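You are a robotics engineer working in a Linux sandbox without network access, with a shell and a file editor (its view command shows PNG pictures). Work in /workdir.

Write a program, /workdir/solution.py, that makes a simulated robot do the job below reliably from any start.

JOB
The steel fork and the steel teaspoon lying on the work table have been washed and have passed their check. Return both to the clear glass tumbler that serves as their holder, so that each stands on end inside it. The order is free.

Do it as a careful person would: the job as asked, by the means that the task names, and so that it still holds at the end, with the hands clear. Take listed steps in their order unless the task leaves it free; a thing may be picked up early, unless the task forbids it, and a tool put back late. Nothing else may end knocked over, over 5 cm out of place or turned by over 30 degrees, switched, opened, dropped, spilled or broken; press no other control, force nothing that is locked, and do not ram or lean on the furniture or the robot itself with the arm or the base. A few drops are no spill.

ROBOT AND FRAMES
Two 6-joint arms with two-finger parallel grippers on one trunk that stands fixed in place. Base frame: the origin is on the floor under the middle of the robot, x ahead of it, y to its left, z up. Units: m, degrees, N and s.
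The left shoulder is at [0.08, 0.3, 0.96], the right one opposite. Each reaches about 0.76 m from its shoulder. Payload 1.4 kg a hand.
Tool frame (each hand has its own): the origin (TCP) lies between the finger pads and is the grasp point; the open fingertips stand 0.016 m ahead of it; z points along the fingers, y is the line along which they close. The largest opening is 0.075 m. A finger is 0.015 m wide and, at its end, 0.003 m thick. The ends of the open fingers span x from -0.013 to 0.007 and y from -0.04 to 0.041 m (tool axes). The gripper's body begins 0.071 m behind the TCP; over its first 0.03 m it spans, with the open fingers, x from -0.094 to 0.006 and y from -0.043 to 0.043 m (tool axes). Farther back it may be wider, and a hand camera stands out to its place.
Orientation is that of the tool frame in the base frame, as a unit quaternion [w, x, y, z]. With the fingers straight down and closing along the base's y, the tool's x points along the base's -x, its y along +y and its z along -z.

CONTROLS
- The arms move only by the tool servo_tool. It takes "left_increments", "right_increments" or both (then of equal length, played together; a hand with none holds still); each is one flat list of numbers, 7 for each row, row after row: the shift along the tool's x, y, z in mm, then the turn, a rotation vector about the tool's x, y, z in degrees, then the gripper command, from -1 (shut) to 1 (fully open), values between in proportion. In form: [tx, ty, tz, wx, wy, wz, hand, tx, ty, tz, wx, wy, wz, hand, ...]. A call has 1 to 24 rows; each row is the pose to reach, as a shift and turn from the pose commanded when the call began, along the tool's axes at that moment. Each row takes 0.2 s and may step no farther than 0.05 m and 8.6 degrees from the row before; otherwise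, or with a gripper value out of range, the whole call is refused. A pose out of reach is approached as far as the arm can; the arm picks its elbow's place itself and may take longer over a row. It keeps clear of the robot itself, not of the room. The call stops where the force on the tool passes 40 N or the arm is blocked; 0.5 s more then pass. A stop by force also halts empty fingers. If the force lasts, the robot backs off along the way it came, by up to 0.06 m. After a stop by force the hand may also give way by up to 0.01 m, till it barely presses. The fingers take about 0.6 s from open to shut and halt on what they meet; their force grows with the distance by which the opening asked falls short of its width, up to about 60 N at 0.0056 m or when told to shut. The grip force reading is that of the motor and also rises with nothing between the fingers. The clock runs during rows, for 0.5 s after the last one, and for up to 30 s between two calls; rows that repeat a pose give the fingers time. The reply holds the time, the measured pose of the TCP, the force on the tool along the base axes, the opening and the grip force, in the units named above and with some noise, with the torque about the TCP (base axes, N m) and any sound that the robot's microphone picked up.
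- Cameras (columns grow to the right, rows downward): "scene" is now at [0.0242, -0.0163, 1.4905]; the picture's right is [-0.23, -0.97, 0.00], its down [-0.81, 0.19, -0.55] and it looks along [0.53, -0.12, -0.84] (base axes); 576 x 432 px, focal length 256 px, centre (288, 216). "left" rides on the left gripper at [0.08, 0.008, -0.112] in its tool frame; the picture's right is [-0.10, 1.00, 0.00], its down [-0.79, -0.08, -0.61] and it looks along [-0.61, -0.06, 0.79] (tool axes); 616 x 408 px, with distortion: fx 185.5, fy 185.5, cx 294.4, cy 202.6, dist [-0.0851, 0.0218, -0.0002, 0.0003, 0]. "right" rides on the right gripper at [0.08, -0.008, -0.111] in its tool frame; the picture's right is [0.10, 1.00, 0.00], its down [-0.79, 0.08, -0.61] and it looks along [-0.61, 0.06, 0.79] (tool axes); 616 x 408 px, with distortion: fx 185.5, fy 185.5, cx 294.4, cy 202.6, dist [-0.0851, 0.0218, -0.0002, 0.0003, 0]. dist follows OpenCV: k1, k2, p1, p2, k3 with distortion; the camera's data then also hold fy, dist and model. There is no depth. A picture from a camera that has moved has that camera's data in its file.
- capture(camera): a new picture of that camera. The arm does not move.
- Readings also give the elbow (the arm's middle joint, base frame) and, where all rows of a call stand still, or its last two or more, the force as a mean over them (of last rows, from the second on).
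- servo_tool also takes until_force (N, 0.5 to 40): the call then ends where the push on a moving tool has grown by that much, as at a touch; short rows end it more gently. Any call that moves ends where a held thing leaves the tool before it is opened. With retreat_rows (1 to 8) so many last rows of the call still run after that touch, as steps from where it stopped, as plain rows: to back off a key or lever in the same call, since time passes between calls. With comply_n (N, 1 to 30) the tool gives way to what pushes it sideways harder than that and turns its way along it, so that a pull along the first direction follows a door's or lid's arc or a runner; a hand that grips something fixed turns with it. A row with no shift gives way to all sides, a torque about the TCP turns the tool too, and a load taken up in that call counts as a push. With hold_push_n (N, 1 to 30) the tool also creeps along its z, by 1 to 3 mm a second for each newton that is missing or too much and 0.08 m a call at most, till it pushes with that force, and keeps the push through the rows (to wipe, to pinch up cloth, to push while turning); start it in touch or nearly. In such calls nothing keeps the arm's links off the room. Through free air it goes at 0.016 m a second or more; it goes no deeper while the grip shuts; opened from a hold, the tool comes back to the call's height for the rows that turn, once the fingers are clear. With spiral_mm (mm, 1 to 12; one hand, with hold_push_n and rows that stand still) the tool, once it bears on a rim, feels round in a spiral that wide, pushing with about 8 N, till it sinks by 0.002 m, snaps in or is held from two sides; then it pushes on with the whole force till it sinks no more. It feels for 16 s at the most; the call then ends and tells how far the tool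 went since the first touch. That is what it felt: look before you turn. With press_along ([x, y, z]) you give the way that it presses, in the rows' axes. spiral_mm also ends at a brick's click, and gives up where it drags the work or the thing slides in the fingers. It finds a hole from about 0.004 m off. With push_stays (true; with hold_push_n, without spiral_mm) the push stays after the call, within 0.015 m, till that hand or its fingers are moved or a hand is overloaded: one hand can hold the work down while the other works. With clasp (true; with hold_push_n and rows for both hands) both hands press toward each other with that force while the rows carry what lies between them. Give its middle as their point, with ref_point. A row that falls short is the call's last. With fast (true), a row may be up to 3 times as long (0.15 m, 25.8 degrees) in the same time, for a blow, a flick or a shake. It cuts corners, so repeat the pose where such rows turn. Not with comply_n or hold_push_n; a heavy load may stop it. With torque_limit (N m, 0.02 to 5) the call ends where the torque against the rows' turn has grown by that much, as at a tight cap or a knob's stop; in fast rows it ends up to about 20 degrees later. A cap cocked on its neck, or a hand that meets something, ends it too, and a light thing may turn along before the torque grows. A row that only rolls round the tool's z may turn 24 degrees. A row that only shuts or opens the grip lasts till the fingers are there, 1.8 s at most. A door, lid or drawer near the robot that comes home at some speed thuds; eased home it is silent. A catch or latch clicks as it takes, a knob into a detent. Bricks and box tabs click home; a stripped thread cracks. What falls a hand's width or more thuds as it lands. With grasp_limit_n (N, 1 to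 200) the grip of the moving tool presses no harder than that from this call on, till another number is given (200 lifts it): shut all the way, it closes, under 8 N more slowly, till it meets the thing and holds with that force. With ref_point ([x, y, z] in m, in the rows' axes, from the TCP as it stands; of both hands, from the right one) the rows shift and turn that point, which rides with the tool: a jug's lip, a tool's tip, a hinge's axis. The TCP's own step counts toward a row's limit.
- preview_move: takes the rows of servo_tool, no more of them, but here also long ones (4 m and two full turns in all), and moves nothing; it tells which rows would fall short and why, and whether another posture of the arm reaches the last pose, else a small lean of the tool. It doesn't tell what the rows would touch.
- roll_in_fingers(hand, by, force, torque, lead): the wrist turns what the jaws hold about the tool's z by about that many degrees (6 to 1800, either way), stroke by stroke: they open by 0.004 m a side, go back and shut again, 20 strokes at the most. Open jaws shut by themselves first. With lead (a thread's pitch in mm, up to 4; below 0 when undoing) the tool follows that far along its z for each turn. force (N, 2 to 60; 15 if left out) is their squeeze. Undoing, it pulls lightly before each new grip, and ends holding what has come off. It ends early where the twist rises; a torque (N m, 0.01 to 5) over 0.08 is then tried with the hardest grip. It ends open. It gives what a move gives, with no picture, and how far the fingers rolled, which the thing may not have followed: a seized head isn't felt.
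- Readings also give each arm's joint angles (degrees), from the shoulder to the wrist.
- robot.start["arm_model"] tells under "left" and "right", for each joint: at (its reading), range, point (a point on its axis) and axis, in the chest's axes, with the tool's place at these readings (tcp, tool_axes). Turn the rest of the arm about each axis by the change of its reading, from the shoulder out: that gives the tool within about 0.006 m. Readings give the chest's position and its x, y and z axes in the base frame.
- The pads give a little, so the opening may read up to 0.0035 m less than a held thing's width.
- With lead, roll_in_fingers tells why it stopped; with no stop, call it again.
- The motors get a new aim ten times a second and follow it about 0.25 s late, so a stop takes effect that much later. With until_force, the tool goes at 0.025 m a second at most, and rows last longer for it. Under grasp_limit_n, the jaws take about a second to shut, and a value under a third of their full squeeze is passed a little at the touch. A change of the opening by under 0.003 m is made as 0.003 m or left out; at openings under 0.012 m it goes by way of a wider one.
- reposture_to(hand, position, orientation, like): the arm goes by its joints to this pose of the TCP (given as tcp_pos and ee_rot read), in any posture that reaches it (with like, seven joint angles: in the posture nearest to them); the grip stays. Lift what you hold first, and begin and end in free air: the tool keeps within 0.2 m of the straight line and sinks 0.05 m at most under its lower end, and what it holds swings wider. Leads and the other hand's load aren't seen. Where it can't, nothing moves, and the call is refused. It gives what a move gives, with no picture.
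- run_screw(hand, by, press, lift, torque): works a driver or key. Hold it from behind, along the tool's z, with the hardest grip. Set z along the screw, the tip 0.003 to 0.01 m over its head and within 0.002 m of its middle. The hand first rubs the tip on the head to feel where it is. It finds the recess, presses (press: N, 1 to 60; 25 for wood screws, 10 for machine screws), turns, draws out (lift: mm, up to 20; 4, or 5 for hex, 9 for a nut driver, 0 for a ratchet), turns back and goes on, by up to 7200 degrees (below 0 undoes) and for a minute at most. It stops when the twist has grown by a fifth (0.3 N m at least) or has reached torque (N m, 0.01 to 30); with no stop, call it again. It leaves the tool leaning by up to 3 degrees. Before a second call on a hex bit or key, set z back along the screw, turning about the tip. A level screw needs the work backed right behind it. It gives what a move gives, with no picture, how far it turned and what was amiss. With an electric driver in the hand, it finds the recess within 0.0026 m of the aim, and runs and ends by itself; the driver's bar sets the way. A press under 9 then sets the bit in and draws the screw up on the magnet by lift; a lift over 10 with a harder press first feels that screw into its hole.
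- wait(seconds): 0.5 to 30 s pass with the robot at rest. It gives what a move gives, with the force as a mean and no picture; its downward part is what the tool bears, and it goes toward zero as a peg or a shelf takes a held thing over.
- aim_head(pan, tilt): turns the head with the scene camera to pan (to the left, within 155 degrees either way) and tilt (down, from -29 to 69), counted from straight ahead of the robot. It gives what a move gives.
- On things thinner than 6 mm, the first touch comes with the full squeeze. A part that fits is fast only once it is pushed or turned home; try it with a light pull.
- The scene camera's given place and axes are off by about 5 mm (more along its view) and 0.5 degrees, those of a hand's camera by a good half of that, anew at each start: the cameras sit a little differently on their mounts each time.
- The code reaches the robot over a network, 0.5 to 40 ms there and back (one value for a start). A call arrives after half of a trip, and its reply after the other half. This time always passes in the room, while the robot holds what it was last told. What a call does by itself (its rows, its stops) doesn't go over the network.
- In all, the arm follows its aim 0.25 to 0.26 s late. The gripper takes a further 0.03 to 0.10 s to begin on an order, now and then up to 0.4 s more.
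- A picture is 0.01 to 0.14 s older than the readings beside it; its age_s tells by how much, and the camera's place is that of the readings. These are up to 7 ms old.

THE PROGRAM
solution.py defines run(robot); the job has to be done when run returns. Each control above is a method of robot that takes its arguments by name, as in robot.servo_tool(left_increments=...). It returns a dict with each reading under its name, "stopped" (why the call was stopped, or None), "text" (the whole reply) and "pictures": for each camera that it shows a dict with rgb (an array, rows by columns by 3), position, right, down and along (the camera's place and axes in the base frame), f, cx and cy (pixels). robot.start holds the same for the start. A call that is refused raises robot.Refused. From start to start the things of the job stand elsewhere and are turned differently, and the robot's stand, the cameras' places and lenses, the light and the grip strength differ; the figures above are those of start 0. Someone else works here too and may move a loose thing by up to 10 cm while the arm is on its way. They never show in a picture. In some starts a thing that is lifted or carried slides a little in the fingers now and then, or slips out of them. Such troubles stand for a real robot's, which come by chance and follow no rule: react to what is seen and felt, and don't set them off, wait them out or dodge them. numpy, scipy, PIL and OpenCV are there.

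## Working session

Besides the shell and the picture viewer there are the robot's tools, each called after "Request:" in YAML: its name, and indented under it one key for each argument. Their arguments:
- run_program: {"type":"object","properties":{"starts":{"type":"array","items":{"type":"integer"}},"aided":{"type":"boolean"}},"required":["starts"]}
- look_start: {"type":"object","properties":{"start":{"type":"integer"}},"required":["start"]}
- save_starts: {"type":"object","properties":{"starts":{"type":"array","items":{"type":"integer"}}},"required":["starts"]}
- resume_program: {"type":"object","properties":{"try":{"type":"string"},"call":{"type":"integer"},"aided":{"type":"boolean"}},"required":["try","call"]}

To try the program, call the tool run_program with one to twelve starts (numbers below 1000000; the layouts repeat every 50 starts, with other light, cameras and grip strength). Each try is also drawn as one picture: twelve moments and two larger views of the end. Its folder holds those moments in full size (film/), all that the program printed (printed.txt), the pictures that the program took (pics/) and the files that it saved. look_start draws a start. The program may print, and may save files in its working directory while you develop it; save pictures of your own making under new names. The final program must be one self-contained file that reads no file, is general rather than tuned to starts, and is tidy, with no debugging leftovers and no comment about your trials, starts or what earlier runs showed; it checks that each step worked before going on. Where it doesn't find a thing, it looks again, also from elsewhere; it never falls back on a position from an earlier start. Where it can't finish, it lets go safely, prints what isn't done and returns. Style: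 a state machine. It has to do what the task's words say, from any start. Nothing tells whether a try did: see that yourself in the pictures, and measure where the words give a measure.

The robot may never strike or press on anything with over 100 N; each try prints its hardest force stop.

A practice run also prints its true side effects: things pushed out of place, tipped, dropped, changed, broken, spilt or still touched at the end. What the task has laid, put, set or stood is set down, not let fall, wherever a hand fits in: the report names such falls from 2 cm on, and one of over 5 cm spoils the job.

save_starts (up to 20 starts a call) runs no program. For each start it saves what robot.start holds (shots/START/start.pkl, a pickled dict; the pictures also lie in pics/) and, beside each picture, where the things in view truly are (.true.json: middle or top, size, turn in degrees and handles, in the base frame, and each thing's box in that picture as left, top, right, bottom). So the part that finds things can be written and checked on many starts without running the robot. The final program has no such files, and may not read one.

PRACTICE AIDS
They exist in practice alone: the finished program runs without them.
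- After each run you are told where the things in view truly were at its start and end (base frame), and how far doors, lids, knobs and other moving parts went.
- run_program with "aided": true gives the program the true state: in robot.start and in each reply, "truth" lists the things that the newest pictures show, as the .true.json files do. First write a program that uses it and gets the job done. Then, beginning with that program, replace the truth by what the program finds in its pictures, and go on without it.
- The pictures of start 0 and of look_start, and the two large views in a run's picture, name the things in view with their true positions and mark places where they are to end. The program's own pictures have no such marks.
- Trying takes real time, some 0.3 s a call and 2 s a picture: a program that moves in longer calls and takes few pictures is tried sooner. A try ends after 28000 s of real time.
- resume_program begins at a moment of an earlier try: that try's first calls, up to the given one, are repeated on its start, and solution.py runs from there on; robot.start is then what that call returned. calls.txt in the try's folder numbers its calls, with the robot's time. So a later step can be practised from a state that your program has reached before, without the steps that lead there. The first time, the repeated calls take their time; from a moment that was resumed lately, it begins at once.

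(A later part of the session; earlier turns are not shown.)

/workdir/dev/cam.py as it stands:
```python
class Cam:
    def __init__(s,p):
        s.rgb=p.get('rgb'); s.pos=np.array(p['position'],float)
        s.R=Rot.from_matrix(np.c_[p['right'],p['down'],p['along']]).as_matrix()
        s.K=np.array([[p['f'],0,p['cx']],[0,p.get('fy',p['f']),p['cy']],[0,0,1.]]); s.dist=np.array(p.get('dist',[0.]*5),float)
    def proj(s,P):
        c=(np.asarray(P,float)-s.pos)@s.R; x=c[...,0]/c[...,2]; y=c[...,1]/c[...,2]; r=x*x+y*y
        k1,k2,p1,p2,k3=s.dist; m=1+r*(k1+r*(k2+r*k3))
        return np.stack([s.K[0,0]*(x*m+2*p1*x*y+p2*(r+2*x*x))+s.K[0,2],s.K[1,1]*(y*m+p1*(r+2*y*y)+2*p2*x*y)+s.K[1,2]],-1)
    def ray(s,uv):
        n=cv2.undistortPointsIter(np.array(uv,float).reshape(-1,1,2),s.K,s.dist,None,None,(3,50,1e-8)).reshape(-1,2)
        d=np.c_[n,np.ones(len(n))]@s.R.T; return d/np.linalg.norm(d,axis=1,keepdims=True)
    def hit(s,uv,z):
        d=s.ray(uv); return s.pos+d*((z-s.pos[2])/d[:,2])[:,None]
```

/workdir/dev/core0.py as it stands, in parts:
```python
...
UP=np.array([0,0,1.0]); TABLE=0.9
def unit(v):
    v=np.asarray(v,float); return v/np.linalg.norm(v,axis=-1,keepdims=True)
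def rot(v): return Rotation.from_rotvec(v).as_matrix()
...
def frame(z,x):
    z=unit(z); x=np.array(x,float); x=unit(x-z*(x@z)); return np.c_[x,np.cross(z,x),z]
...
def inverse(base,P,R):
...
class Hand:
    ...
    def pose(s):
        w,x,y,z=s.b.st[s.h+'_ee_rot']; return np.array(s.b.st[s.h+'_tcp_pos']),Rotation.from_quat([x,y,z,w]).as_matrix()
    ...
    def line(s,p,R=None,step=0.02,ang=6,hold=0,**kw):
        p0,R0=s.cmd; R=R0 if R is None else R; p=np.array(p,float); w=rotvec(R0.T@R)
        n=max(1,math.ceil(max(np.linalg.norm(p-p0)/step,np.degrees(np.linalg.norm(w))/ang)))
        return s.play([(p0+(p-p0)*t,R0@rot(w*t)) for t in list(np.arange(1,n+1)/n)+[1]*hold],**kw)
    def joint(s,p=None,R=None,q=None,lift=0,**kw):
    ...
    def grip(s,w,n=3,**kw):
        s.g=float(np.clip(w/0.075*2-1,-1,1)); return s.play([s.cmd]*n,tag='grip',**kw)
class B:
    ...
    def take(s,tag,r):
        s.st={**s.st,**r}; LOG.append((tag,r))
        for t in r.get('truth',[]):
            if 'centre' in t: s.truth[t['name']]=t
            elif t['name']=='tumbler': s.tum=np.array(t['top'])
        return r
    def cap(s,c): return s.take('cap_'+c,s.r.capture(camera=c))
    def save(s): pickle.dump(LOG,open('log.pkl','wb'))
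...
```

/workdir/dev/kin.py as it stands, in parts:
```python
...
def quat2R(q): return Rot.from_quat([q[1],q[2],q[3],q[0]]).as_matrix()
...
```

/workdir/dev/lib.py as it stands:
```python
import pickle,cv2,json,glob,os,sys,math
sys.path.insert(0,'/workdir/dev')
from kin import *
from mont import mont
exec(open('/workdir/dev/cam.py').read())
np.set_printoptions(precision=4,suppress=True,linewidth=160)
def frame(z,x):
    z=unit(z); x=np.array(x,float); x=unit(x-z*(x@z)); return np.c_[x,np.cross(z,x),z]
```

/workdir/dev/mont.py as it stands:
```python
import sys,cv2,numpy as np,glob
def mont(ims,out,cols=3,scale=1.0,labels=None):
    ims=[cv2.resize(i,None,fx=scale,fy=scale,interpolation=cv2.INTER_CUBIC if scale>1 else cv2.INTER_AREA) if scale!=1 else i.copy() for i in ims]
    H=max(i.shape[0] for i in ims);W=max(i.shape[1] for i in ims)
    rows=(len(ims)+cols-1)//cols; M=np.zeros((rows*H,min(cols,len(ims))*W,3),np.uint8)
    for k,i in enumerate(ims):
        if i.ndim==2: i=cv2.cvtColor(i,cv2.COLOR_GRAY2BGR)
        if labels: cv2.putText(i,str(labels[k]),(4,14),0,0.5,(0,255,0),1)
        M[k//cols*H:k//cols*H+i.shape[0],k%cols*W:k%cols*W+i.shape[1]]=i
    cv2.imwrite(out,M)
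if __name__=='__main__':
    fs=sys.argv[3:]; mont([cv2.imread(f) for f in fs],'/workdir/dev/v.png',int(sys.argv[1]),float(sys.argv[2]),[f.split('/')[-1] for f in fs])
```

```bash
cd /workdir; head -38 runs/006_start0/printed.txt | cut -c1-190; ls runs/006_start0/pics/*.png | xargs -n1 basename | tr '\n' ' '; python3 dev/mont.py 3 1 $(ls runs/006_start0/pics/*.png | sed -n '5,16p')
```

```text
 l t 1.8 p [0.2914 0.2995 0.9855] err [-1.5  0.  -3.7] [0.  0.7 0. ] F [0.1, -0.2, -2.4] w 0.0751 0.1 None []
 l t 4.4 p [0.2432 0.5194 1.0787] err [-0.6  0.4 -0.9] [-0.2  0.7  0.1] F [1.7, 1.9, 2.7] w 0.0751 0.1 None []
 r t 6.2 p [ 0.2888 -0.2463  0.981 ] err [-0.4 -1.9 -3.4] [-0.1  0.7  0. ] F [-2.8, -2.3, -4.1] w 0.0751 0.1 None []
 r t 8.7 p [ 0.2449 -0.5169  1.0825] err [1.1 2.1 2.9] [0.2 0.3 0.1] F [3.1, -0.4, 2.8] w 0.0751 0.1 None []
   q [ 17.  36.  61.  77.   1. -16.] slack 0.044
 r t 13.3 p [ 0.4476 -0.1877  0.9566] err [-2.  -0.4  0.7] [-0.1 -0.3 -0.6] F [-1.6, -1.1, -0.7] w 0.0411 0.0 None []
 r t 14.3 p [ 0.4496 -0.1873  0.9313] err [ 0.  -0.   3.4] [ 0.1 -0.5 -0.2] F [-4.8, -1.4, -0.3] w 0.0411 0.0 None []
dz8 r t 15.5 p [ 0.4503 -0.1886  0.9279] err [ 0.7 -1.3  4. ] [ 0.1 -0.6 -0.3] F [3.9, 2.2, 3.1] w 0.0411 0.3 None []
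dz4 r t 16.6 p [ 0.4504 -0.1878  0.9244] err [ 0.8 -0.5  4.5] [ 0.1 -0.7 -0.3] F [0.0, 0.5, 1.9] w 0.0411 0.1 None []
dz0 r t 17.8 p [ 0.4505 -0.1878  0.9205] err [ 0.9 -0.5  4.6] [ 0.1 -0.7 -0.3] F [-0.4, -0.1, 1.2] w 0.0411 0.0 None []
dz-4 r t 18.9 p [ 0.4518 -0.187   0.917 ] err [2.2 0.3 5.1] [ 0.1 -0.7 -0.2] F [-0.8, -0.4, 2.3] w 0.0411 0.8 None []
dz-8 r t 20.1 p [ 0.4519 -0.1871  0.9168] err [2.3 0.2 8.9] [ 0.1 -0.7 -0.2] F [3.3, 1.4, 4.6] w 0.0411 0.0 None []
dz-12 r t 21.2 p [ 0.452  -0.1874  0.9166] err [ 2.4 -0.1 12.7] [ 0.1 -0.7 -0.3] F [6.1, 1.2, 8.0] w 0.0408 0.1 None []
grip r t 23.0 p [ 0.454  -0.1884  0.9165] err [ 4.4 -1.1 12.6] [-0.2 -1.5  0. ] F [4.3, 1.8, 6.4] w 0.0078 60.5 None []
   TRUE teaspoon [0.415, -0.214, 0.907] -146.0 11 [0.897, 0.917] [[0.431, -0.203, 0.907]] [0.14, 0.029, 0.014]
 r t 24.8 p [ 0.4495 -0.1888  0.9569] err [-0.1 -1.5  1. ] [-0.2 -0.4  0. ] F [-1.1, -0.2, -0.3] w 0.0078 59.7 None []
   TRUE teaspoon [0.411, -0.214, 0.948] -146.0 10 [0.938, 0.958] [[0.427, -0.203, 0.947]] [0.14, 0.029, 0.014]
   q [ 40.   7.  92.   6. -39.   9.] slack 0.116
 r t 27.9 p [ 0.5013 -0.0591  1.1434] err [ 1.3  0.9 -6.6] [-0.8  0.9  0.1] F [6.1, 5.0, 4.4] w 0.0078 59.8 None []
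   TRUE teaspoon [0.494, -0.06, 1.095] -170.0 72 [1.025, 1.164] [[0.5, -0.059, 1.113]] [0.14, 0.029, 0.014]
   q [-24.  14.  85.  -1. -49.   6.] slack 0.097
 l t 32.6 p [ 0.4908 -0.0055  1.1628] err [10.2 16.  -2.2] [0.3 0.5 3.1] F [-6.4, 7.3, -4.1] w 0.0748 0.0 None []
   TRUE teaspoon [0.495, -0.068, 1.095] -171.0 72 [1.025, 1.165] [[0.502, -0.067, 1.113]] [0.14, 0.029, 0.014]
 l t 37.4 p [0.2454 0.5225 1.0831] err [1.6 3.5 3.5] [ 0.1 -0.6 -0.1] F [3.8, 1.4, 3.6] w 0.0751 0.1 None []
   q [ 17.  36.  61.  77.   1. -16.] slack 0.044
 r t 40.3 p [ 0.4483 -0.1865  0.959 ] err [-1.3  0.8  3.1] [-0.1 -0.6 -0.3] F [1.3, 1.3, 1.2] w 0.0078 59.9 None []
 r t 41.2 p [ 0.4524 -0.1857  0.9217] err [2.8 1.6 5.8] [-0.1 -1.   0.1] F [0.5, 0.9, 1.9] w 0.0078 60.2 None []
grip r t 42.6 p [ 0.4523 -0.1859  0.9216] err [2.7 1.4 5.7] [-0.1 -1.   0.1] F [0.3, 0.1, 0.9] w 0.0398 0.1 None []
 r t 43.8 p [ 0.4499 -0.1871  0.9585] err [0.3 0.2 2.6] [-0.1 -0.5  0. ] F [-8.4, -2.0, -1.9] w 0.0398 0.1 None []
   TRUE teaspoon [0.414, -0.211, 0.907] -146.0 0 [0.9, 0.914] [[0.43, -0.2, 0.907]] [0.14, 0.029, 0.014]
 r t 47.1 p [ 0.2463 -0.5175  1.0789] err [ 2.5  1.5 -0.7] [0.4 0.6 0.4] F [2.5, -0.7, 3.5] w 0.0398 0.1 None []
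   q [-25.  45.  49.  84. -10. -95.] slack 0.025
 l t 51.5 p [0.4515 0.0415 0.9591] err [1.4 3.9 3.3] [ 0.3 -0.3 -0.1] F [-9.4, 4.3, -3.8] w 0.0411 0.0 None []
 l t 52.5 p [0.4514 0.0418 0.927 ] err [ 1.3  4.2 -0.8] [ 0.4  0.1 -0.1] F [2.1, -0.1, -0.4] w 0.0411 0.0 None []
dz8 l t 53.6 p [0.4509 0.0412 0.9218] err [ 0.8  3.6 -2. ] [ 0.4  0.1 -0.1] F [3.5, -1.9, 1.3] w 0.0411 0.2 None []
dz4 l t 54.8 p [0.4509 0.041  0.9176] err [ 0.8  3.4 -2.2] [ 0.4  0.1 -0.1] F [4.1, -1.8, 2.1] w 0.0411 0.1 None []
dz0 l t 55.9 p [0.4522 0.0408 0.9171] err [2.1 3.2 1.3] [ 0.3 -0.3 -0.1] F [3.9, -1.0, 1.5] w 0.0411 0.1 None []
dz-4 l t 57.1 p [0.4518 0.0405 0.917 ] err [1.7 2.9 5.2] [ 0.3 -0.4 -0.1] F [6.7, -1.6, 4.9] w 0.0411 0.2 None []
000_left.png 000_right.png 000_scene.png 007_scene.png 009_right.png 019_right.png 021_right.png 023_right.png 026_right.png 027_scene.png 029_left.png 037_right.png 041_left.png 050_left.png 052_left.png 055_left.png 057_left.png 058_scene.png 060_right.png 068_left.png 
```

View /workdir/dev/v.png

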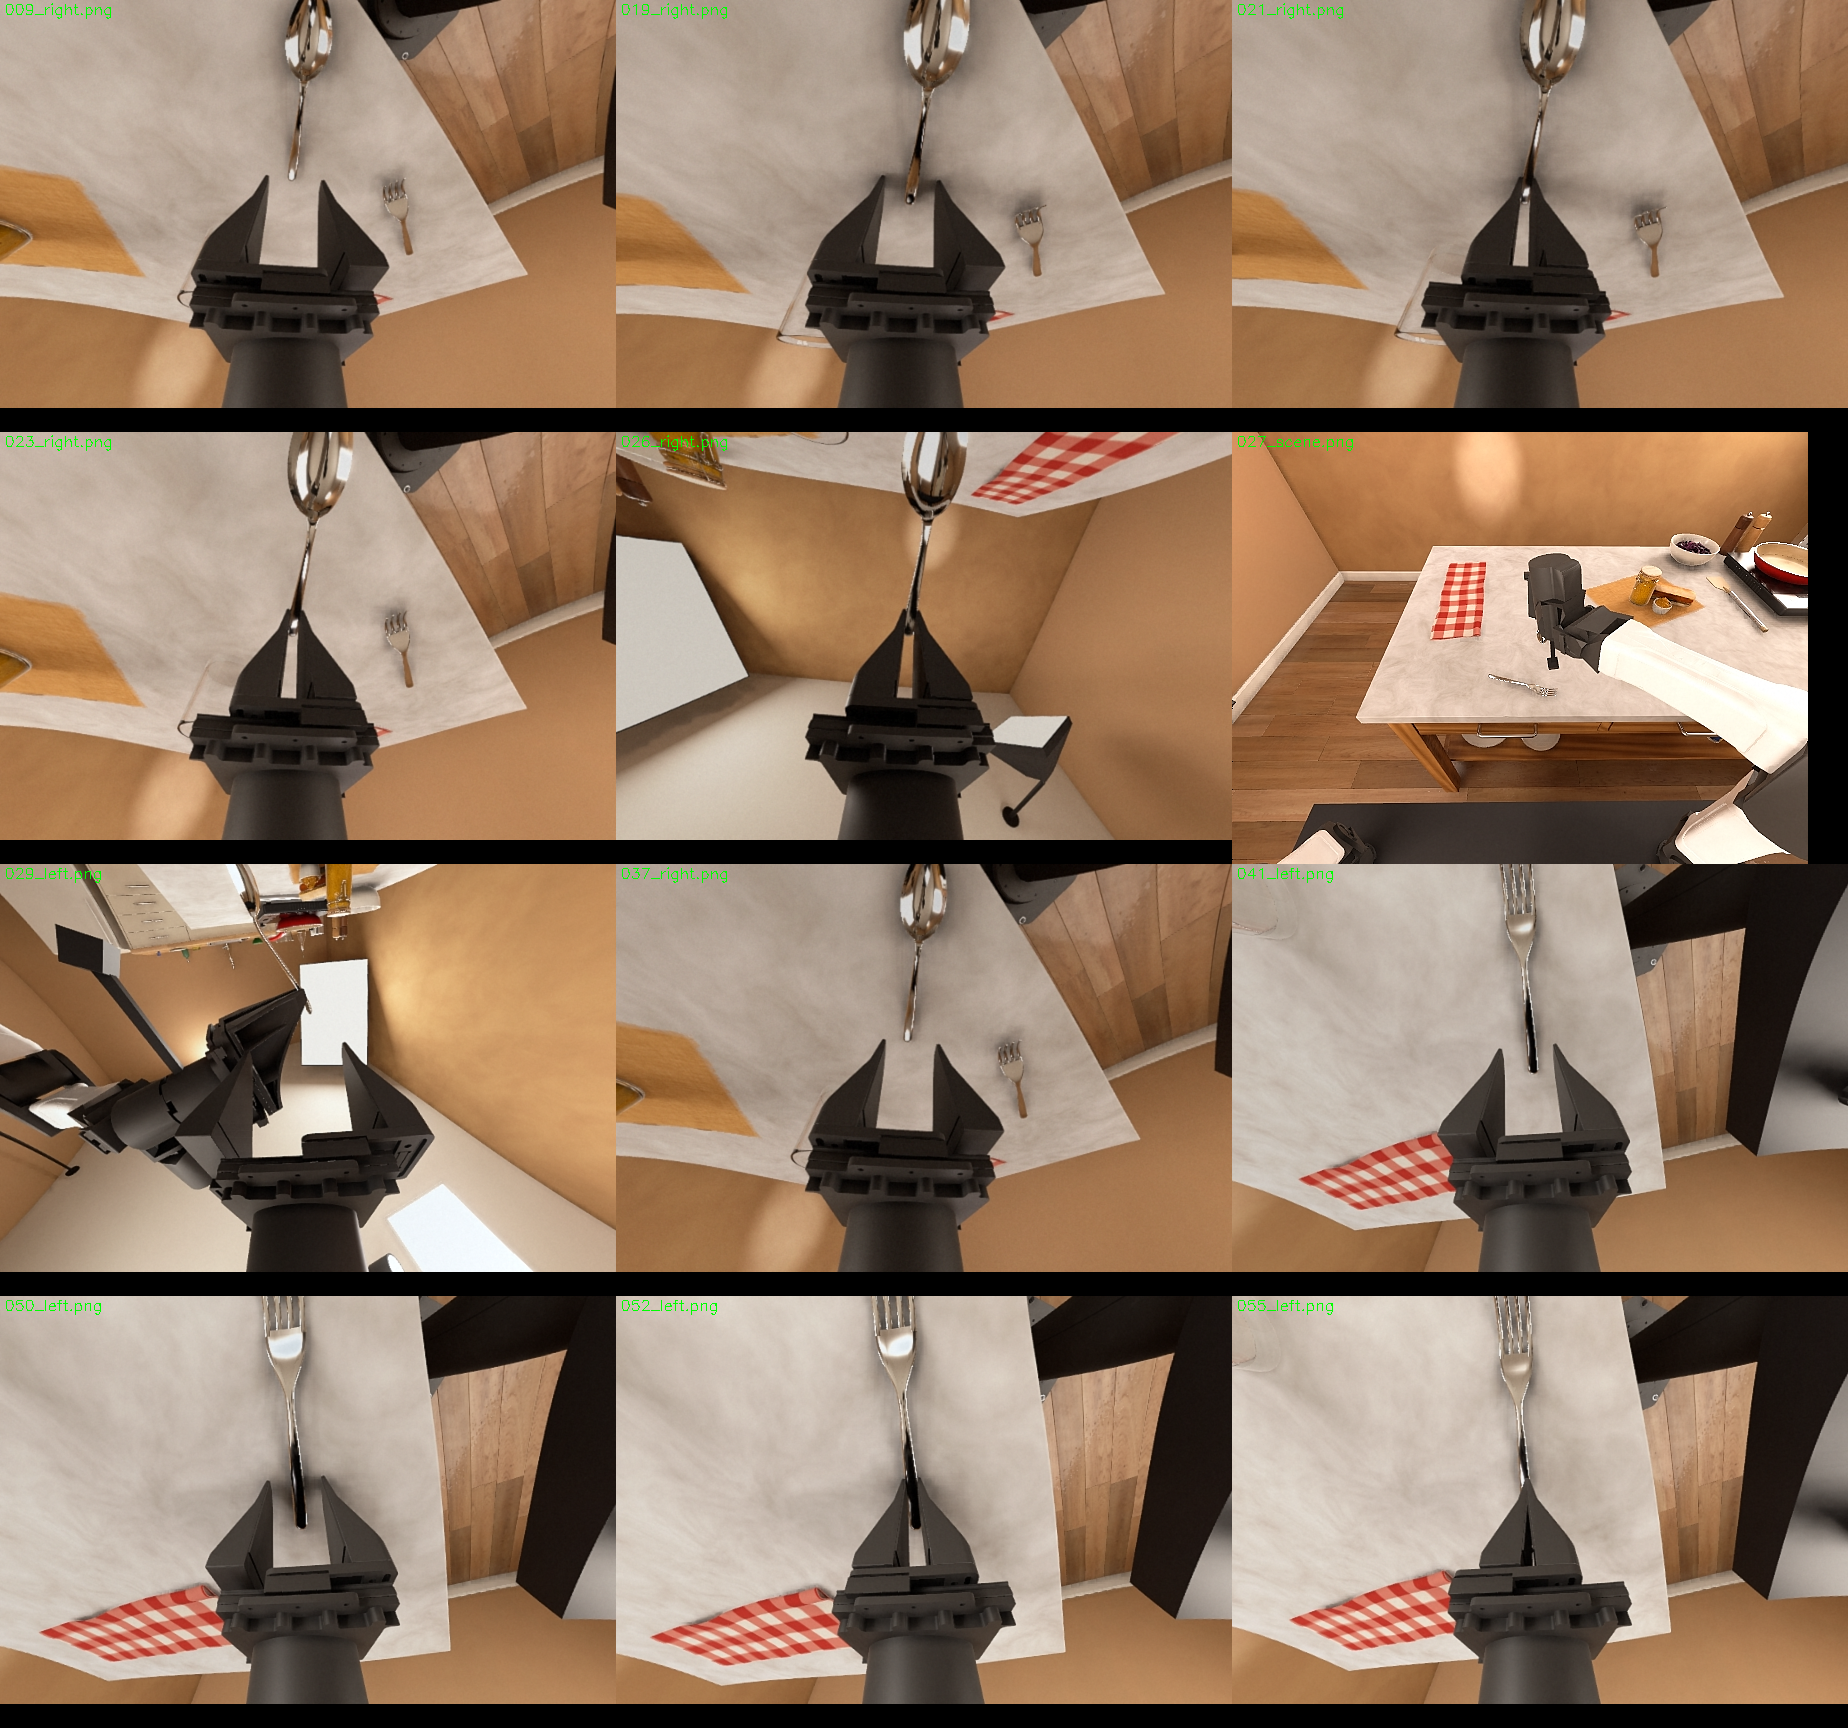

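```bash
cd /workdir; cat > dev/t4.py <<'E'
from lib import *
L=pickle.load(open('/workdir/runs/006_start0/log.pkl','rb'))
caps=[(i,tag,r) for i,(tag,r) in enumerate(L) if tag.startswith('cap_')]
st={}
def tool(i,h):
    s={}
    for t,r in L[:i+1]: s.update(r)
    return np.array(s[h+'_tcp_pos']),quat2R(s[h+'_ee_rot'])
i,tag,r=caps[7]; print(tag)
cam=Cam(r['pictures']['left']); P,R=tool(i,'right')
# orthographic side view in the right tool's x-z plane
xs=np.arange(-0.10,0.13,0.0002); zs=np.arange(-0.13,0.04,0.0002)
G=P+xs[None,:,None]*R[:,0]+zs[:,None,None]*R[:,2]
uv=cam.proj(G).astype(np.float32); a=cv2.remap(cam.rgb[...,::-1].copy(),uv[...,0],uv[...,1],cv2.INTER_CUBIC)
a=(255*(a/255.)**0.7).astype(np.uint8)
for x in np.arange(-0.1,0.13,0.01):
    for z in np.arange(-0.13,0.04,0.01): cv2.circle(a,(int((x+.1)/.0002),int((z+.13)/.0002)),3 if abs(x)+abs(z)<1e-6 else 1,(0,255,0),-1)
b=[cv2.resize(caps[k][2]['pictures'][caps[k][1][4:]]['rgb'][140:245,245:345,::-1],None,fx=4,fy=4,interpolation=cv2.INTER_CUBIC) for k in (3,11)]
b=np.vstack(b); b=(255*(b/255.)**0.6).astype(np.uint8); b=cv2.copyMakeBorder(b,0,a.shape[0]-b.shape[0],0,0,0)
cv2.imwrite('/workdir/dev/v.png',np.hstack([a,b]))
E
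python3 dev/t4.py
```

```text
cap_left
```

View /workdir/dev/v.png

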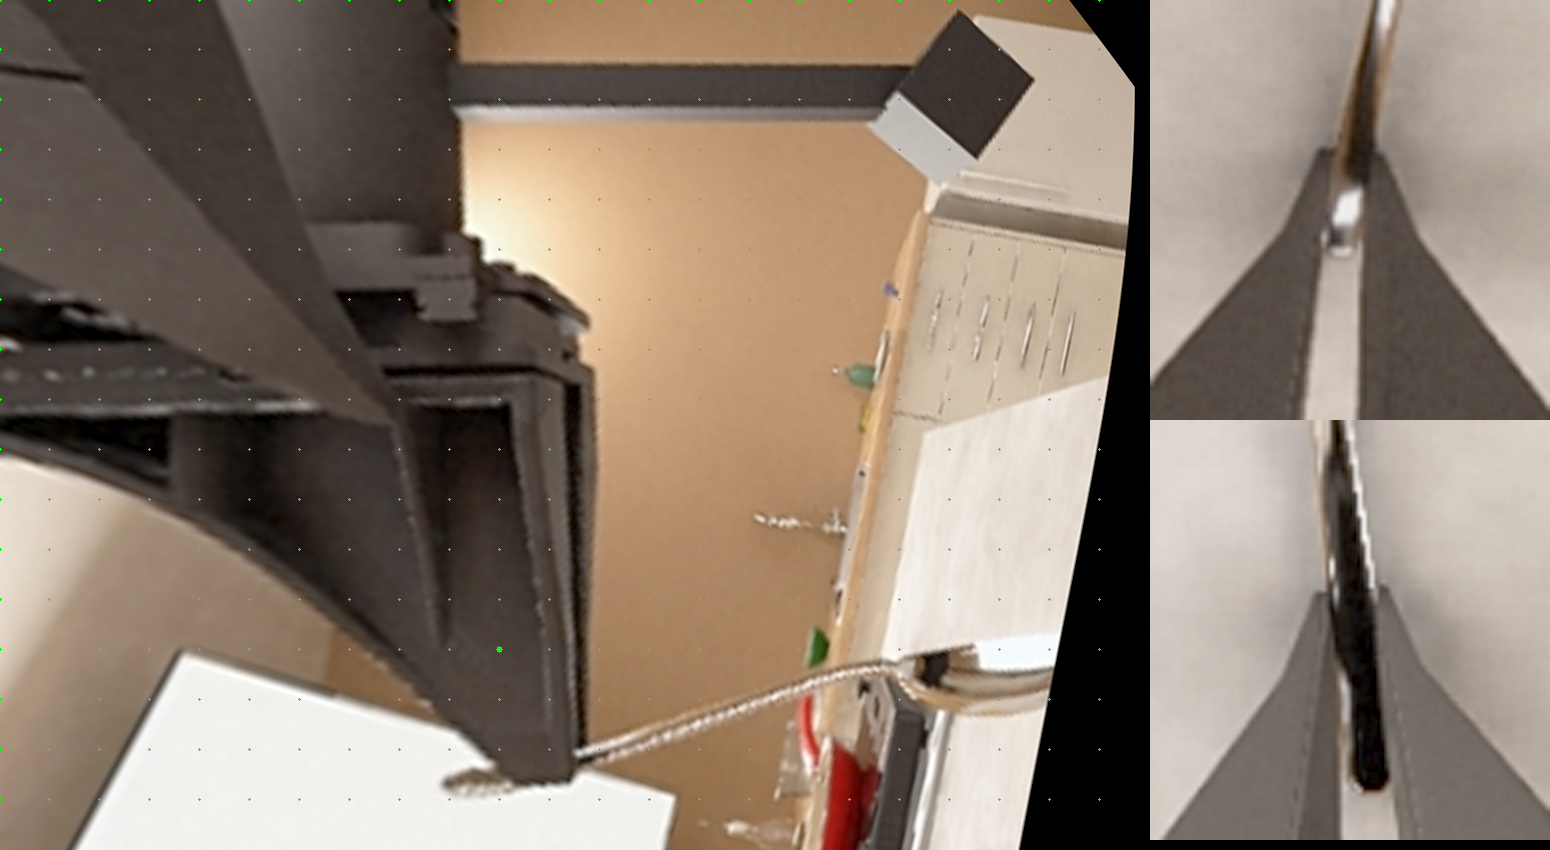

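```bash
cd /workdir; cat > dev/e3.py <<'E'
import io,contextlib
def run(robot):
    b=B(robot); out=[]
    with contextlib.redirect_stdout(io.StringIO()) as buf:
      for H,sg in ((b.L,1),(b.R,-1)):
        if H.cmd[0][2]<1: H.line(H.cmd[0]+[-0.01,0,0.1])
        H.joint(q=np.radians([50*sg,-25,110,50,0,0]))
      b.take('head',robot.aim_head(pan=0,tilt=48)); b.cap('scene')
      for name,H,sg,Ln,offs in (('teaspoon',b.R,-1,0.14,(0.089,0.098,0.107)),('fork',b.L,1,0.195,(0.105,0.12,0.135))):
        first=True
        for off in offs:
         for al,F in ((0,200),(0,20),(15,200),(15,20),(-20,20)):
          f=b.truth[name]; a=np.radians(f['yaw']); d=np.array([np.cos(a),np.sin(a),0]); c=np.array(f['centre'])
          R=frame([0,0,-1],d)@rot([0,np.radians(al),0]); g=np.r_[c[:2],TABLE]-(off-Ln/2)*d-0.016*R[:,2]+0.007*abs(np.sin(np.radians(al)))*UP
          q,sl=inverse(H.base,g+0.02*UP,R)
          if sl<0.003 or abs(q[3])>1.53 or abs(q[5])>2.05: out.append(f'{name} {off} {al} skip'); continue
          H.g=-0.1
          H.joint(g+0.025*UP,R,lift=10 if first else 0); first=False
          H.line(g-0.012*UP,step=0.008); zc=H.pose()[0][2]-g[2]
          r=H.grip(0,6,grasp_limit_n=F); w=r[H.h+'_width']; ff=r[H.h+'_finger_force']
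          def rel():
              t=b.truth[name]; P,RR=H.pose(); return f"{(1000*RR.T@(np.array(t['centre'])-P)).round(0)} {t['tilt']} {t['foot_top_z']}"
          s=f'{name} off {off} al {al} F {F} zc {1000*zc:.1f} w {w} ff {ff} tilt {b.truth[name]["tilt"]}'
          r=H.line(g+0.025*UP,step=0.008); s+=' | '+rel()
          if not r['stopped']:
              er=unit((g-H.base)*[1,1,0]); r=H.joint(np.r_[g[:2],1.08],frame(er-np.tan(np.radians(al))*UP,-UP)); s+=' | '+rel()
          if not r['stopped']:
              r=H.joint(g+0.025*UP,R); s+=' | '+rel()
          s+=' '+str(r['stopped'])[:60]
          out.append(s)
          if not r['stopped']: H.line(g-0.003*UP,step=0.01)
          H.grip(0.035,grasp_limit_n=200); H.line(H.cmd[0]+0.025*UP)
        H.joint(q=np.radians([50*sg,-25,110,50,0,0]),lift=10)
    open('full.txt','w').write(buf.getvalue())
    print('\n'.join(out))
    b.save()
E
cat dev/core0.py dev/e3.py > solution.py
```

```text
(no output)
```

Request:
run_program:
  starts: [2]
  aided: true

```text
start 2: the program ran to its end; ended at 591 s after 276 calls; force stops 0; side effects: teaspoon on the floor; teaspoon was dropped, not set down; picture: runs/007_start2/film.png
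truly, at the start (base frame, m): fork middle [0.482, 0.266, 0.911], turned -75.0 degrees; tumbler top [0.543, -0.05, 0.912], turned 87.0 degrees; teaspoon middle [0.374, -0.078, 0.907], turned 108.0 degrees; utensil drawer middle [0.506, -0.5, 0.768], slid to 0.0 (shut 0.0, open 0.34); cutlery drawer middle [0.506, 0.077, 0.768], slid to 0.0 (shut 0.0, open 0.34); tumbler middle [0.543, -0.05, 0.946], turned 87.0 degrees
truly, at the end (base frame, m): fork middle [0.474, 0.266, 0.911], turned -75.0 degrees; tumbler top [0.543, -0.05, 0.912], turned 87.0 degrees; teaspoon middle [0.267, -0.07, 0.007], turned 76.0 degrees; utensil drawer middle [0.506, -0.5, 0.768], slid to 0.0 (shut 0.0, open 0.34)
truly, parts that move: utensil drawer slides from 0 (shut) to 340 (open) mm: 0 at the start, 0 to 0 on the way, 0 at the end; cutlery drawer slides from 0 (shut) to 340 (open) mm: 0 at the start, 0 to 0 on the way, 0 at the end; wire clamp lever turns from 0 (shut) to 155 (open) degrees: -0 at the start, -0 to -0 on the way, -0 at the end; wire clamp bow slides from 0 (shut) to 9 (open) mm: 1.5 at the start, 1.5 to 1.5 on the way, 1.5 at the end
  1.] 94 [0.906, 0.948] | [53. -7. -4.] 101 [0.955, 1.097] | [32. -7. -3.] 92 [0.906, 0.963] None
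fork off 0.105 al 0 F 200 zc 1.0 w 0.0071 ff 52.8 tilt 0 | [ 7. -0.  5.] 3 [0.923, 0.948] | [27.  3. 13.] 87 [0.95, 1.145] | [10.  1.  6.] 3 [0.924, 0.949] None
fork off 0.105 al 0 F 20 zc 1.0 w 0.0071 ff 39.4 tilt 0 | [ 6. -0.  6.] 2 [0.926, 0.95] | [25.  2. 14.] 87 [0.95, 1.146] | [9. 1. 6.] 3 [0.924, 0.948] None
fork off 0.105 al 15 F 200 zc -0.3 w 0.0071 ff 53.1 tilt 0 | [ 7. -1.  9.] 2 [0.918, 0.942] | [22.  2. 17.] 88 [0.95, 1.147] | [9. 0. 9.] 2 [0.923, 0.95] None
fork off 0.105 al 15 F 20 zc -0.8 w 0.0071 ff 37.0 tilt 0 | [ 8. -1.  9.] 3 [0.919, 0.943] | [22.  2. 17.] 87 [0.95, 1.146] | [9. 0. 9.] 2 [0.923, 0.95] None
fork off 0.105 al -20 F 20 zc 1.5 w 0.0068 ff 41.0 tilt 0 | [3. 0. 8.] 1 [0.925, 0.948] | [27.  1. 12.] 86 [0.954, 1.15] | [3. 0. 7.] 2 [0.923, 0.948] None
fork off 0.12 al 0 F 200 zc 0.6 w 0.0077 ff 53.0 tilt 0 | [21.  0.  6.] 2 [0.923, 0.947] | [38.  2. 14.] 87 [0.938, 1.134] | [22.  1.  6.] 2 [0.925, 0.95] None
fork off 0.12 al 0 F 20 zc 0.6 w 0.0077 ff 38.3 tilt 0 | [21.  1.  6.] 2 [0.924, 0.948] | [38.  2. 13.] 87 [0.937, 1.133] | [22.  1.  6.] 2 [0.923, 0.949] None
fork off 0.12 al 15 F 200 zc -1.3 w 0.0077 ff 53.0 tilt 0 | [22. -1. 12.] 3 [0.92, 0.943] | [35.  1. 20.] 87 [0.937, 1.133] | [23. -1. 12.] 3 [0.923, 0.95] None
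fork off 0.12 al 15 F 20 zc -1.3 w 0.0084 ff 16.9 tilt 0 | [23. -2. 12.] 3 [0.92, 0.943] | [36.  2. 21.] 88 [0.936, 1.132] | [24. -1. 12.] 3 [0.923, 0.951] None
fork off 0.12 al -20 F 20 zc 1.5 w 0.0077 ff 37.9 tilt 1 | [17.  0.  2.] 2 [0.923, 0.949] | [39. -0.  6.] 86 [0.941, 1.137] | [18. -0.  1.] 3 [0.924, 0.952] None
fork off 0.135 al 0 F 200 zc 0.3 w 0.0087 ff 53.1 tilt 0 | [36.  1.  6.] 2 [0.923, 0.946] | [53.  1. 13.] 87 [0.923, 1.119] | [38.  0.  5.] 2 [0.926, 0.949] None
fork off 0.135 al 0 F 20 zc 0.5 w 0.0093 ff 16.5 tilt 0 | [37.  0.  7.] 3 [0.92, 0.949] | [53.  1. 12.] 86 [0.923, 1.119] | [38.  0.  5.] 3 [0.924, 0.95] None
fork off 0.135 al 15 F 200 zc -1.5 w 0.0087 ff 53.3 tilt 0 | [37. -1. 15.] 3 [0.922, 0.946] | [50.  1. 24.] 87 [0.923, 1.119] | [39. -1. 15.] 2 [0.925, 0.95] None
fork off 0.135 al 15 F 20 zc -1.6 w 0.009 ff 21.2 tilt 0 | [38. -2. 16.] 3 [0.921, 0.945] | [51.  0. 23.] 86 [0.922, 1.119] | [39. -2. 14.] 3 [0.926, 0.952] None
fork off 0.135 al -20 F 20 zc 1.3 w 0.0087 ff 16.3 tilt 0 | [31.  1. -3.] 3 [0.923, 0.948] | [50. -0. -1.] 82 [0.93, 1.126] | [29. -0. -7.] 6 [0.919, 0.961] None
```

```bash
cd /workdir; head -15 runs/007_start2/printed.txt | cut -c1-260; grep -n -i "sound\|thud" runs/007_start2/full.txt | head
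```

```text
teaspoon off 0.089 al 0 F 200 zc 1.0 w 0.0065 ff 52.8 tilt 13 | [20. -1. 10.] 16 [0.916, 0.939] | [41. -6. 13.] 89 [0.965, 1.106] | [22. -2.  9.] 16 [0.92, 0.943] None
teaspoon off 0.089 al 0 F 20 zc 1.1 w 0.0065 ff 39.2 tilt 20 | [20. -2. 10.] 23 [0.914, 0.94] | [41. -6. 12.] 90 [0.967, 1.108] | [21. -2.  9.] 23 [0.919, 0.945] None
teaspoon off 0.089 al 15 F 200 zc -1.1 w 0.0068 ff 53.1 tilt 4 | [19.  1. 16.] 7 [0.918, 0.935] | [38. -4. 22.] 88 [0.965, 1.106] | [21. -0. 16.] 6 [0.923, 0.942] None
teaspoon off 0.089 al 15 F 20 zc -1.0 w 0.0068 ff 40.9 tilt 10 | [19. -0. 15.] 14 [0.916, 0.937] | [37. -5. 21.] 89 [0.965, 1.106] | [20. -1. 15.] 13 [0.921, 0.944] None
teaspoon off 0.089 al -20 F 20 zc 2.2 w 0.0019 ff 22.5 tilt 92 | [14. -4.  3.] 94 [0.913, 0.956] | [37. -7.  1.] 100 [0.971, 1.113] | [14. -4.  3.] 94 [0.913, 0.957] None
teaspoon off 0.098 al 0 F 200 zc 0.3 w 0.0068 ff 53.0 tilt 4 | [29. -1. 10.] 7 [0.918, 0.937] | [48. -5. 13.] 88 [0.959, 1.099] | [30. -2. 10.] 6 [0.923, 0.941] None
teaspoon off 0.098 al 0 F 20 zc 0.4 w 0.0071 ff 35.9 tilt 1 | [29. -2.  9.] 3 [0.919, 0.936] | [48. -5. 13.] 88 [0.96, 1.1] | [29. -2.  9.] 3 [0.924, 0.94] None
teaspoon off 0.098 al 15 F 200 zc -2.1 w 0.0068 ff 52.5 tilt 14 | [29. -1. 17.] 16 [0.917, 0.939] | [45. -5. 24.] 90 [0.957, 1.097] | [29. -0. 17.] 15 [0.921, 0.946] None
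teaspoon off 0.098 al 15 F 20 zc -2.2 w 0.0068 ff 36.9 tilt 21 | [30. -1. 17.] 24 [0.918, 0.943] | [47. -5. 24.] 90 [0.956, 1.097] | [31. -1. 17.] 24 [0.92, 0.947] None
teaspoon off 0.098 al -20 F 20 zc 2.7 w 0.0068 ff 44.2 tilt 3 | [27. -4.  4.] 1 [0.921, 0.936] | [47. -4.  1.] 88 [0.964, 1.104] | [27. -5.  4.] 1 [0.922, 0.938] None
teaspoon off 0.107 al 0 F 200 zc 0.3 w 0.0074 ff 52.8 tilt 1 | [38. -1.  9.] 1 [0.923, 0.939] | [55. -3. 12.] 88 [0.952, 1.092] | [38. -2.  8.] 1 [0.925, 0.94] None
teaspoon off 0.107 al 0 F 20 zc 0.3 w 0.0077 ff 41.3 tilt 1 | [38. -1.  9.] 3 [0.92, 0.937] | [57. -6. 13.] 88 [0.95, 1.09] | [40. -2.  9.] 2 [0.925, 0.941] None
teaspoon off 0.107 al 15 F 200 zc -2.6 w 0.0071 ff 53.3 tilt 7 | [37.  1. 19.] 10 [0.918, 0.937] | [54. -4. 26.] 89 [0.949, 1.089] | [38.  0. 19.] 9 [0.923, 0.944] None
teaspoon off 0.107 al 15 F 20 zc -2.5 w 0.0074 ff 36.6 tilt 14 | [38.  0. 19.] 16 [0.919, 0.941] | [54. -5. 26.] 90 [0.949, 1.089] | [39. -0. 18.] 15 [0.922, 0.946] None
teaspoon off 0.107 al -20 F 20 zc 2.5 w 0.0074 ff 16.7 tilt 19 | [35. -7.  1.] 94 [0.906, 0.948] | [53. -7. -4.] 101 [0.955, 1.097] | [32. -7. -3.] 92 [0.906, 0.963] None
181:grip r t 290.8 p [ 0.35   -0.1093  0.9219] err [1.3 0.5 7.5] [ 0.6 -0.8  0.1] F [0.8, 0.7, 2.9] w 0.0347 0.1 None [('heard', 'thud')]
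```

```bash
cd /workdir; cat > dev/t5.py <<'E'
from lib import *
L=pickle.load(open('/workdir/runs/007_start2/log.pkl','rb'))
for tag,r in L:
    if 268<r.get('time',0)<293:
        t=[t for t in r['truth'] if t['name']=='teaspoon']
        print(r['time'],r['right_tcp_pos'],r['right_width'],r['right_wrist_force'],[(x['centre'],x['yaw'],x['tilt'],x['foot_top_z']) for x in t])
E
python3 dev/t5.py; ls runs/007_start2/film
```

```text
268.6 [0.3521, -0.119, 0.9423] 0.0074 [-4.8, -1.2, -0.7] [([0.325, -0.087, 0.934], 131.0, 15, [0.922, 0.946])]
269.7 [0.3546, -0.1184, 0.9172] 0.0074 [1.9, 0.5, 1.2] [([0.327, -0.086, 0.909], 131.0, 15, [0.897, 0.921])]
271.0 [0.354, -0.1183, 0.9165] 0.0357 [-0.6, 1.4, 1.0] [([0.328, -0.086, 0.907], 131.0, 18, [0.896, 0.919])]
271.9 [0.3519, -0.119, 0.9334] 0.0357 [0.3, -0.1, -2.4] [([0.328, -0.086, 0.907], 131.0, 18, [0.896, 0.919])]
273.6 [0.348, -0.1102, 0.9414] 0.0357 [1.4, 1.3, 0.3] [([0.328, -0.086, 0.907], 131.0, 18, [0.896, 0.919])]
275.1 [0.3488, -0.1089, 0.9199] 0.0353 [1.4, 1.1, 8.7] [([0.328, -0.086, 0.907], 131.0, 18, [0.896, 0.919])]
278.7 [0.3528, -0.1063, 0.9197] 0.0074 [1.5, 1.7, 7.9] [([0.328, -0.086, 0.907], 133.0, 19, [0.895, 0.919])]
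280.2 [0.3467, -0.1112, 0.9399] 0.0015 [-0.9, -1.4, -0.3] [([0.32, -0.091, 0.927], 139.0, 94, [0.906, 0.948])]
284.3 [0.3504, -0.1089, 1.0774] 0.0015 [2.0, 3.5, -1.1] [([0.365, -0.107, 1.026], -107.0, 101, [0.955, 1.097])]
288.4 [0.3469, -0.1116, 0.9431] 0.0015 [-2.8, -2.8, -2.3] [([0.321, -0.093, 0.935], 140.0, 92, [0.906, 0.963])]
289.5 [0.3494, -0.1094, 0.9232] 0.0015 [2.9, 1.4, 5.2] [([0.323, -0.09, 0.91], 140.0, 93, [0.89, 0.931])]
290.8 [0.35, -0.1093, 0.9219] 0.0347 [0.8, 0.7, 2.9] [([0.257, -0.062, 0.02], 75.0, 28, [0.001, 0.039])]
291.7 [0.3471, -0.1113, 0.9365] 0.0347 [-0.4, -1.3, -1.9] [([0.267, -0.07, 0.007], 76.0, 13, [-0.003, 0.018])]
00_0s.png
01_19s.png
02_44s.png
03_82s.png
04_108s.png
05_139s.png
06_176s.png
07_223s.png
08_279s.png
09_392s.png
10_489s.png
11_591s.png
```

```bash
cd /workdir; cat > dev/e4.py <<'E'
import io,contextlib
def run(robot):
    b=B(robot)
    with contextlib.redirect_stdout(io.StringIO()) as buf:
      for H,sg in ((b.L,1),(b.R,-1)):
        if H.cmd[0][2]<1: H.line(H.cmd[0]+[-0.01,0,0.1])
        H.joint(q=np.radians([50*sg,-25,110,50,0,0]))
      b.take('head',robot.aim_head(pan=0,tilt=48)); b.cap('scene')
      for name,H,sg in (('teaspoon',b.R,-1),('fork',b.L,1)):
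          f=b.truth[name]; a=np.radians(f['yaw']); d=np.array([np.cos(a),np.sin(a),0]); c=np.array(f['centre'])
          n=np.cross(UP,d); n*=np.sign(n[0])
          R=frame(n-0.15*UP,-UP); cam=np.r_[c[:2],0.945]-0.13*n; P=cam-R@[0.08,0,-0.112]
          H.joint(P+0.06*UP,R,lift=5); H.line(P); b.cap(H.h); H.line(P+0.06*UP)
          R=frame(-UP+0.0*d,d); H.joint(np.r_[c[:2],0.96],R); b.cap(H.h)
          H.joint(q=np.radians([50*sg,-25,110,50,0,0]),lift=10)
      H=b.R; n=unit((b.tum-H.base)*[1,1,0]); R=frame(n,-UP); cam=np.r_[b.tum[:2],0.965]-0.19*n; P=cam-R@[0.08,0,-0.112]
      H.joint(P+0.06*UP,R,lift=5); H.line(P); b.cap(H.h); H.line(P+0.06*UP)
    open('full.txt','w').write(buf.getvalue())
    b.save()
E
cat dev/core0.py dev/e4.py > solution.py
```

```text
(no output)
```

Request:
run_program:
  starts: [4]
  aided: true

```text
start 4: the program ran to its end; ended at 41 s after 22 calls; force stops 0; side effects: none; picture: runs/008_start4/film.png
truly, at the start (base frame, m): fork middle [0.45, 0.186, 0.911], turned -55.0 degrees; tumbler top [0.606, 0.1, 0.912], turned -65.0 degrees; teaspoon middle [0.488, -0.129, 0.907], turned -84.0 degrees; cutlery drawer middle [0.506, 0.127, 0.768], slid to 0.0 (shut 0.0, open 0.34); tumbler middle [0.606, 0.1, 0.946], turned -65.0 degrees; utensil drawer middle [0.506, -0.45, 0.768], slid to 0.0 (shut 0.0, open 0.34)
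truly, at the end (base frame, m): fork middle [0.45, 0.186, 0.911], turned -55.0 degrees; tumbler top [0.606, 0.1, 0.912], turned -65.0 degrees; tumbler middle [0.606, 0.1, 0.946], turned -65.0 degrees; cutlery drawer middle [0.506, 0.127, 0.768], slid to 0.0 (shut 0.0, open 0.34); red checked tea towel middle [0.79, 0.306, 0.901], its own corners [[0.552, 0.374, 0.901], [0.554, 0.369, 0.903], [1.011, 0.39, 0.903], [1.013, 0.392, 0.901]], 54% lying open
truly, parts that move: cutlery drawer slides from 0 (shut) to 340 (open) mm: 0 at the start, 0 to 0 on the way, 0 at the end; utensil drawer slides from 0 (shut) to 340 (open) mm: 0 at the start, 0 to 0 on the way, 0 at the end; wire clamp bow slides from 0 (shut) to 9 (open) mm: 1.5 at the start, 1.5 to 1.5 on the way, 1.5 at the end; wire clamp lever turns from 0 (shut) to 155 (open) degrees: -0 at the start, -0 to -0 on the way, -0 at the end; wooden jar lid turns from 0 (shut) to 125 (open) degrees: -0 at the start, -0 to -0 on the way, -0 at the end
```

```bash
cd /workdir; cat > dev/t6.py <<'E'
from lib import *
L=pickle.load(open(sorted(glob.glob('/workdir/runs/*_start4/log.pkl'))[-1],'rb'))
caps=[(tag[4:],r) for i,(tag,r) in enumerate(L) if tag.startswith('cap_')]
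T={t['name']:t for t in caps[0][1]['truth'] if 'centre' in t or t['name']=='tumbler'}
ims=[]
def ortho(cam,O,ex,ey,xs,ys):
    G=O+xs[None,:,None]*ex+ys[:,None,None]*ey; uv=cam.proj(G).astype(np.float32); a=cv2.remap(cam.rgb[...,::-1].copy(),uv[...,0],uv[...,1],cv2.INTER_CUBIC)
    for i in range(0,len(xs),50):
        for j in range(0,len(ys),50): cv2.circle(a,(i,j),1,(0,255,0),-1)
    return a
for k,name in ((1,'teaspoon'),(3,'fork')):
    f=T[name]; a=np.radians(f['yaw']); d=np.array([np.cos(a),np.sin(a),0]); c=np.array([*f['centre'][:2],0.9])
    cam=Cam(caps[k][1]['pictures'][caps[k][0]]); ims.append(ortho(cam,c,d,np.array([0,0,1.]),np.arange(-.12,.12,.0002),np.arange(.04,-.02,-.0002)))
    cam=Cam(caps[k+1][1]['pictures'][caps[k+1][0]]); ims.append(ortho(cam,c+[0,0,0.007],d,np.cross([0,0,1.],d),np.arange(-.12,.12,.0002),np.arange(.03,-.03,-.0002)))
cam=Cam(caps[5][1]['pictures']['right']); t=np.array([0.606,0.1,0.9]); n=unit((t-cam.pos)*[1,1,0])
g=ortho(cam,t,np.cross(n,[0,0,1]),np.array([0,0,1.]),np.arange(-.06,.06,.0002),np.arange(.14,-.04,-.0002)); g=np.clip((g-60.)*1.5,0,255).astype(np.uint8)
A=np.vstack(ims); cv2.imwrite('/workdir/dev/v.png',np.hstack([A,cv2.copyMakeBorder(g,0,A.shape[0]-g.shape[0],0,0,0)]))
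E
python3 dev/t6.py
```

```text
(no output)
```

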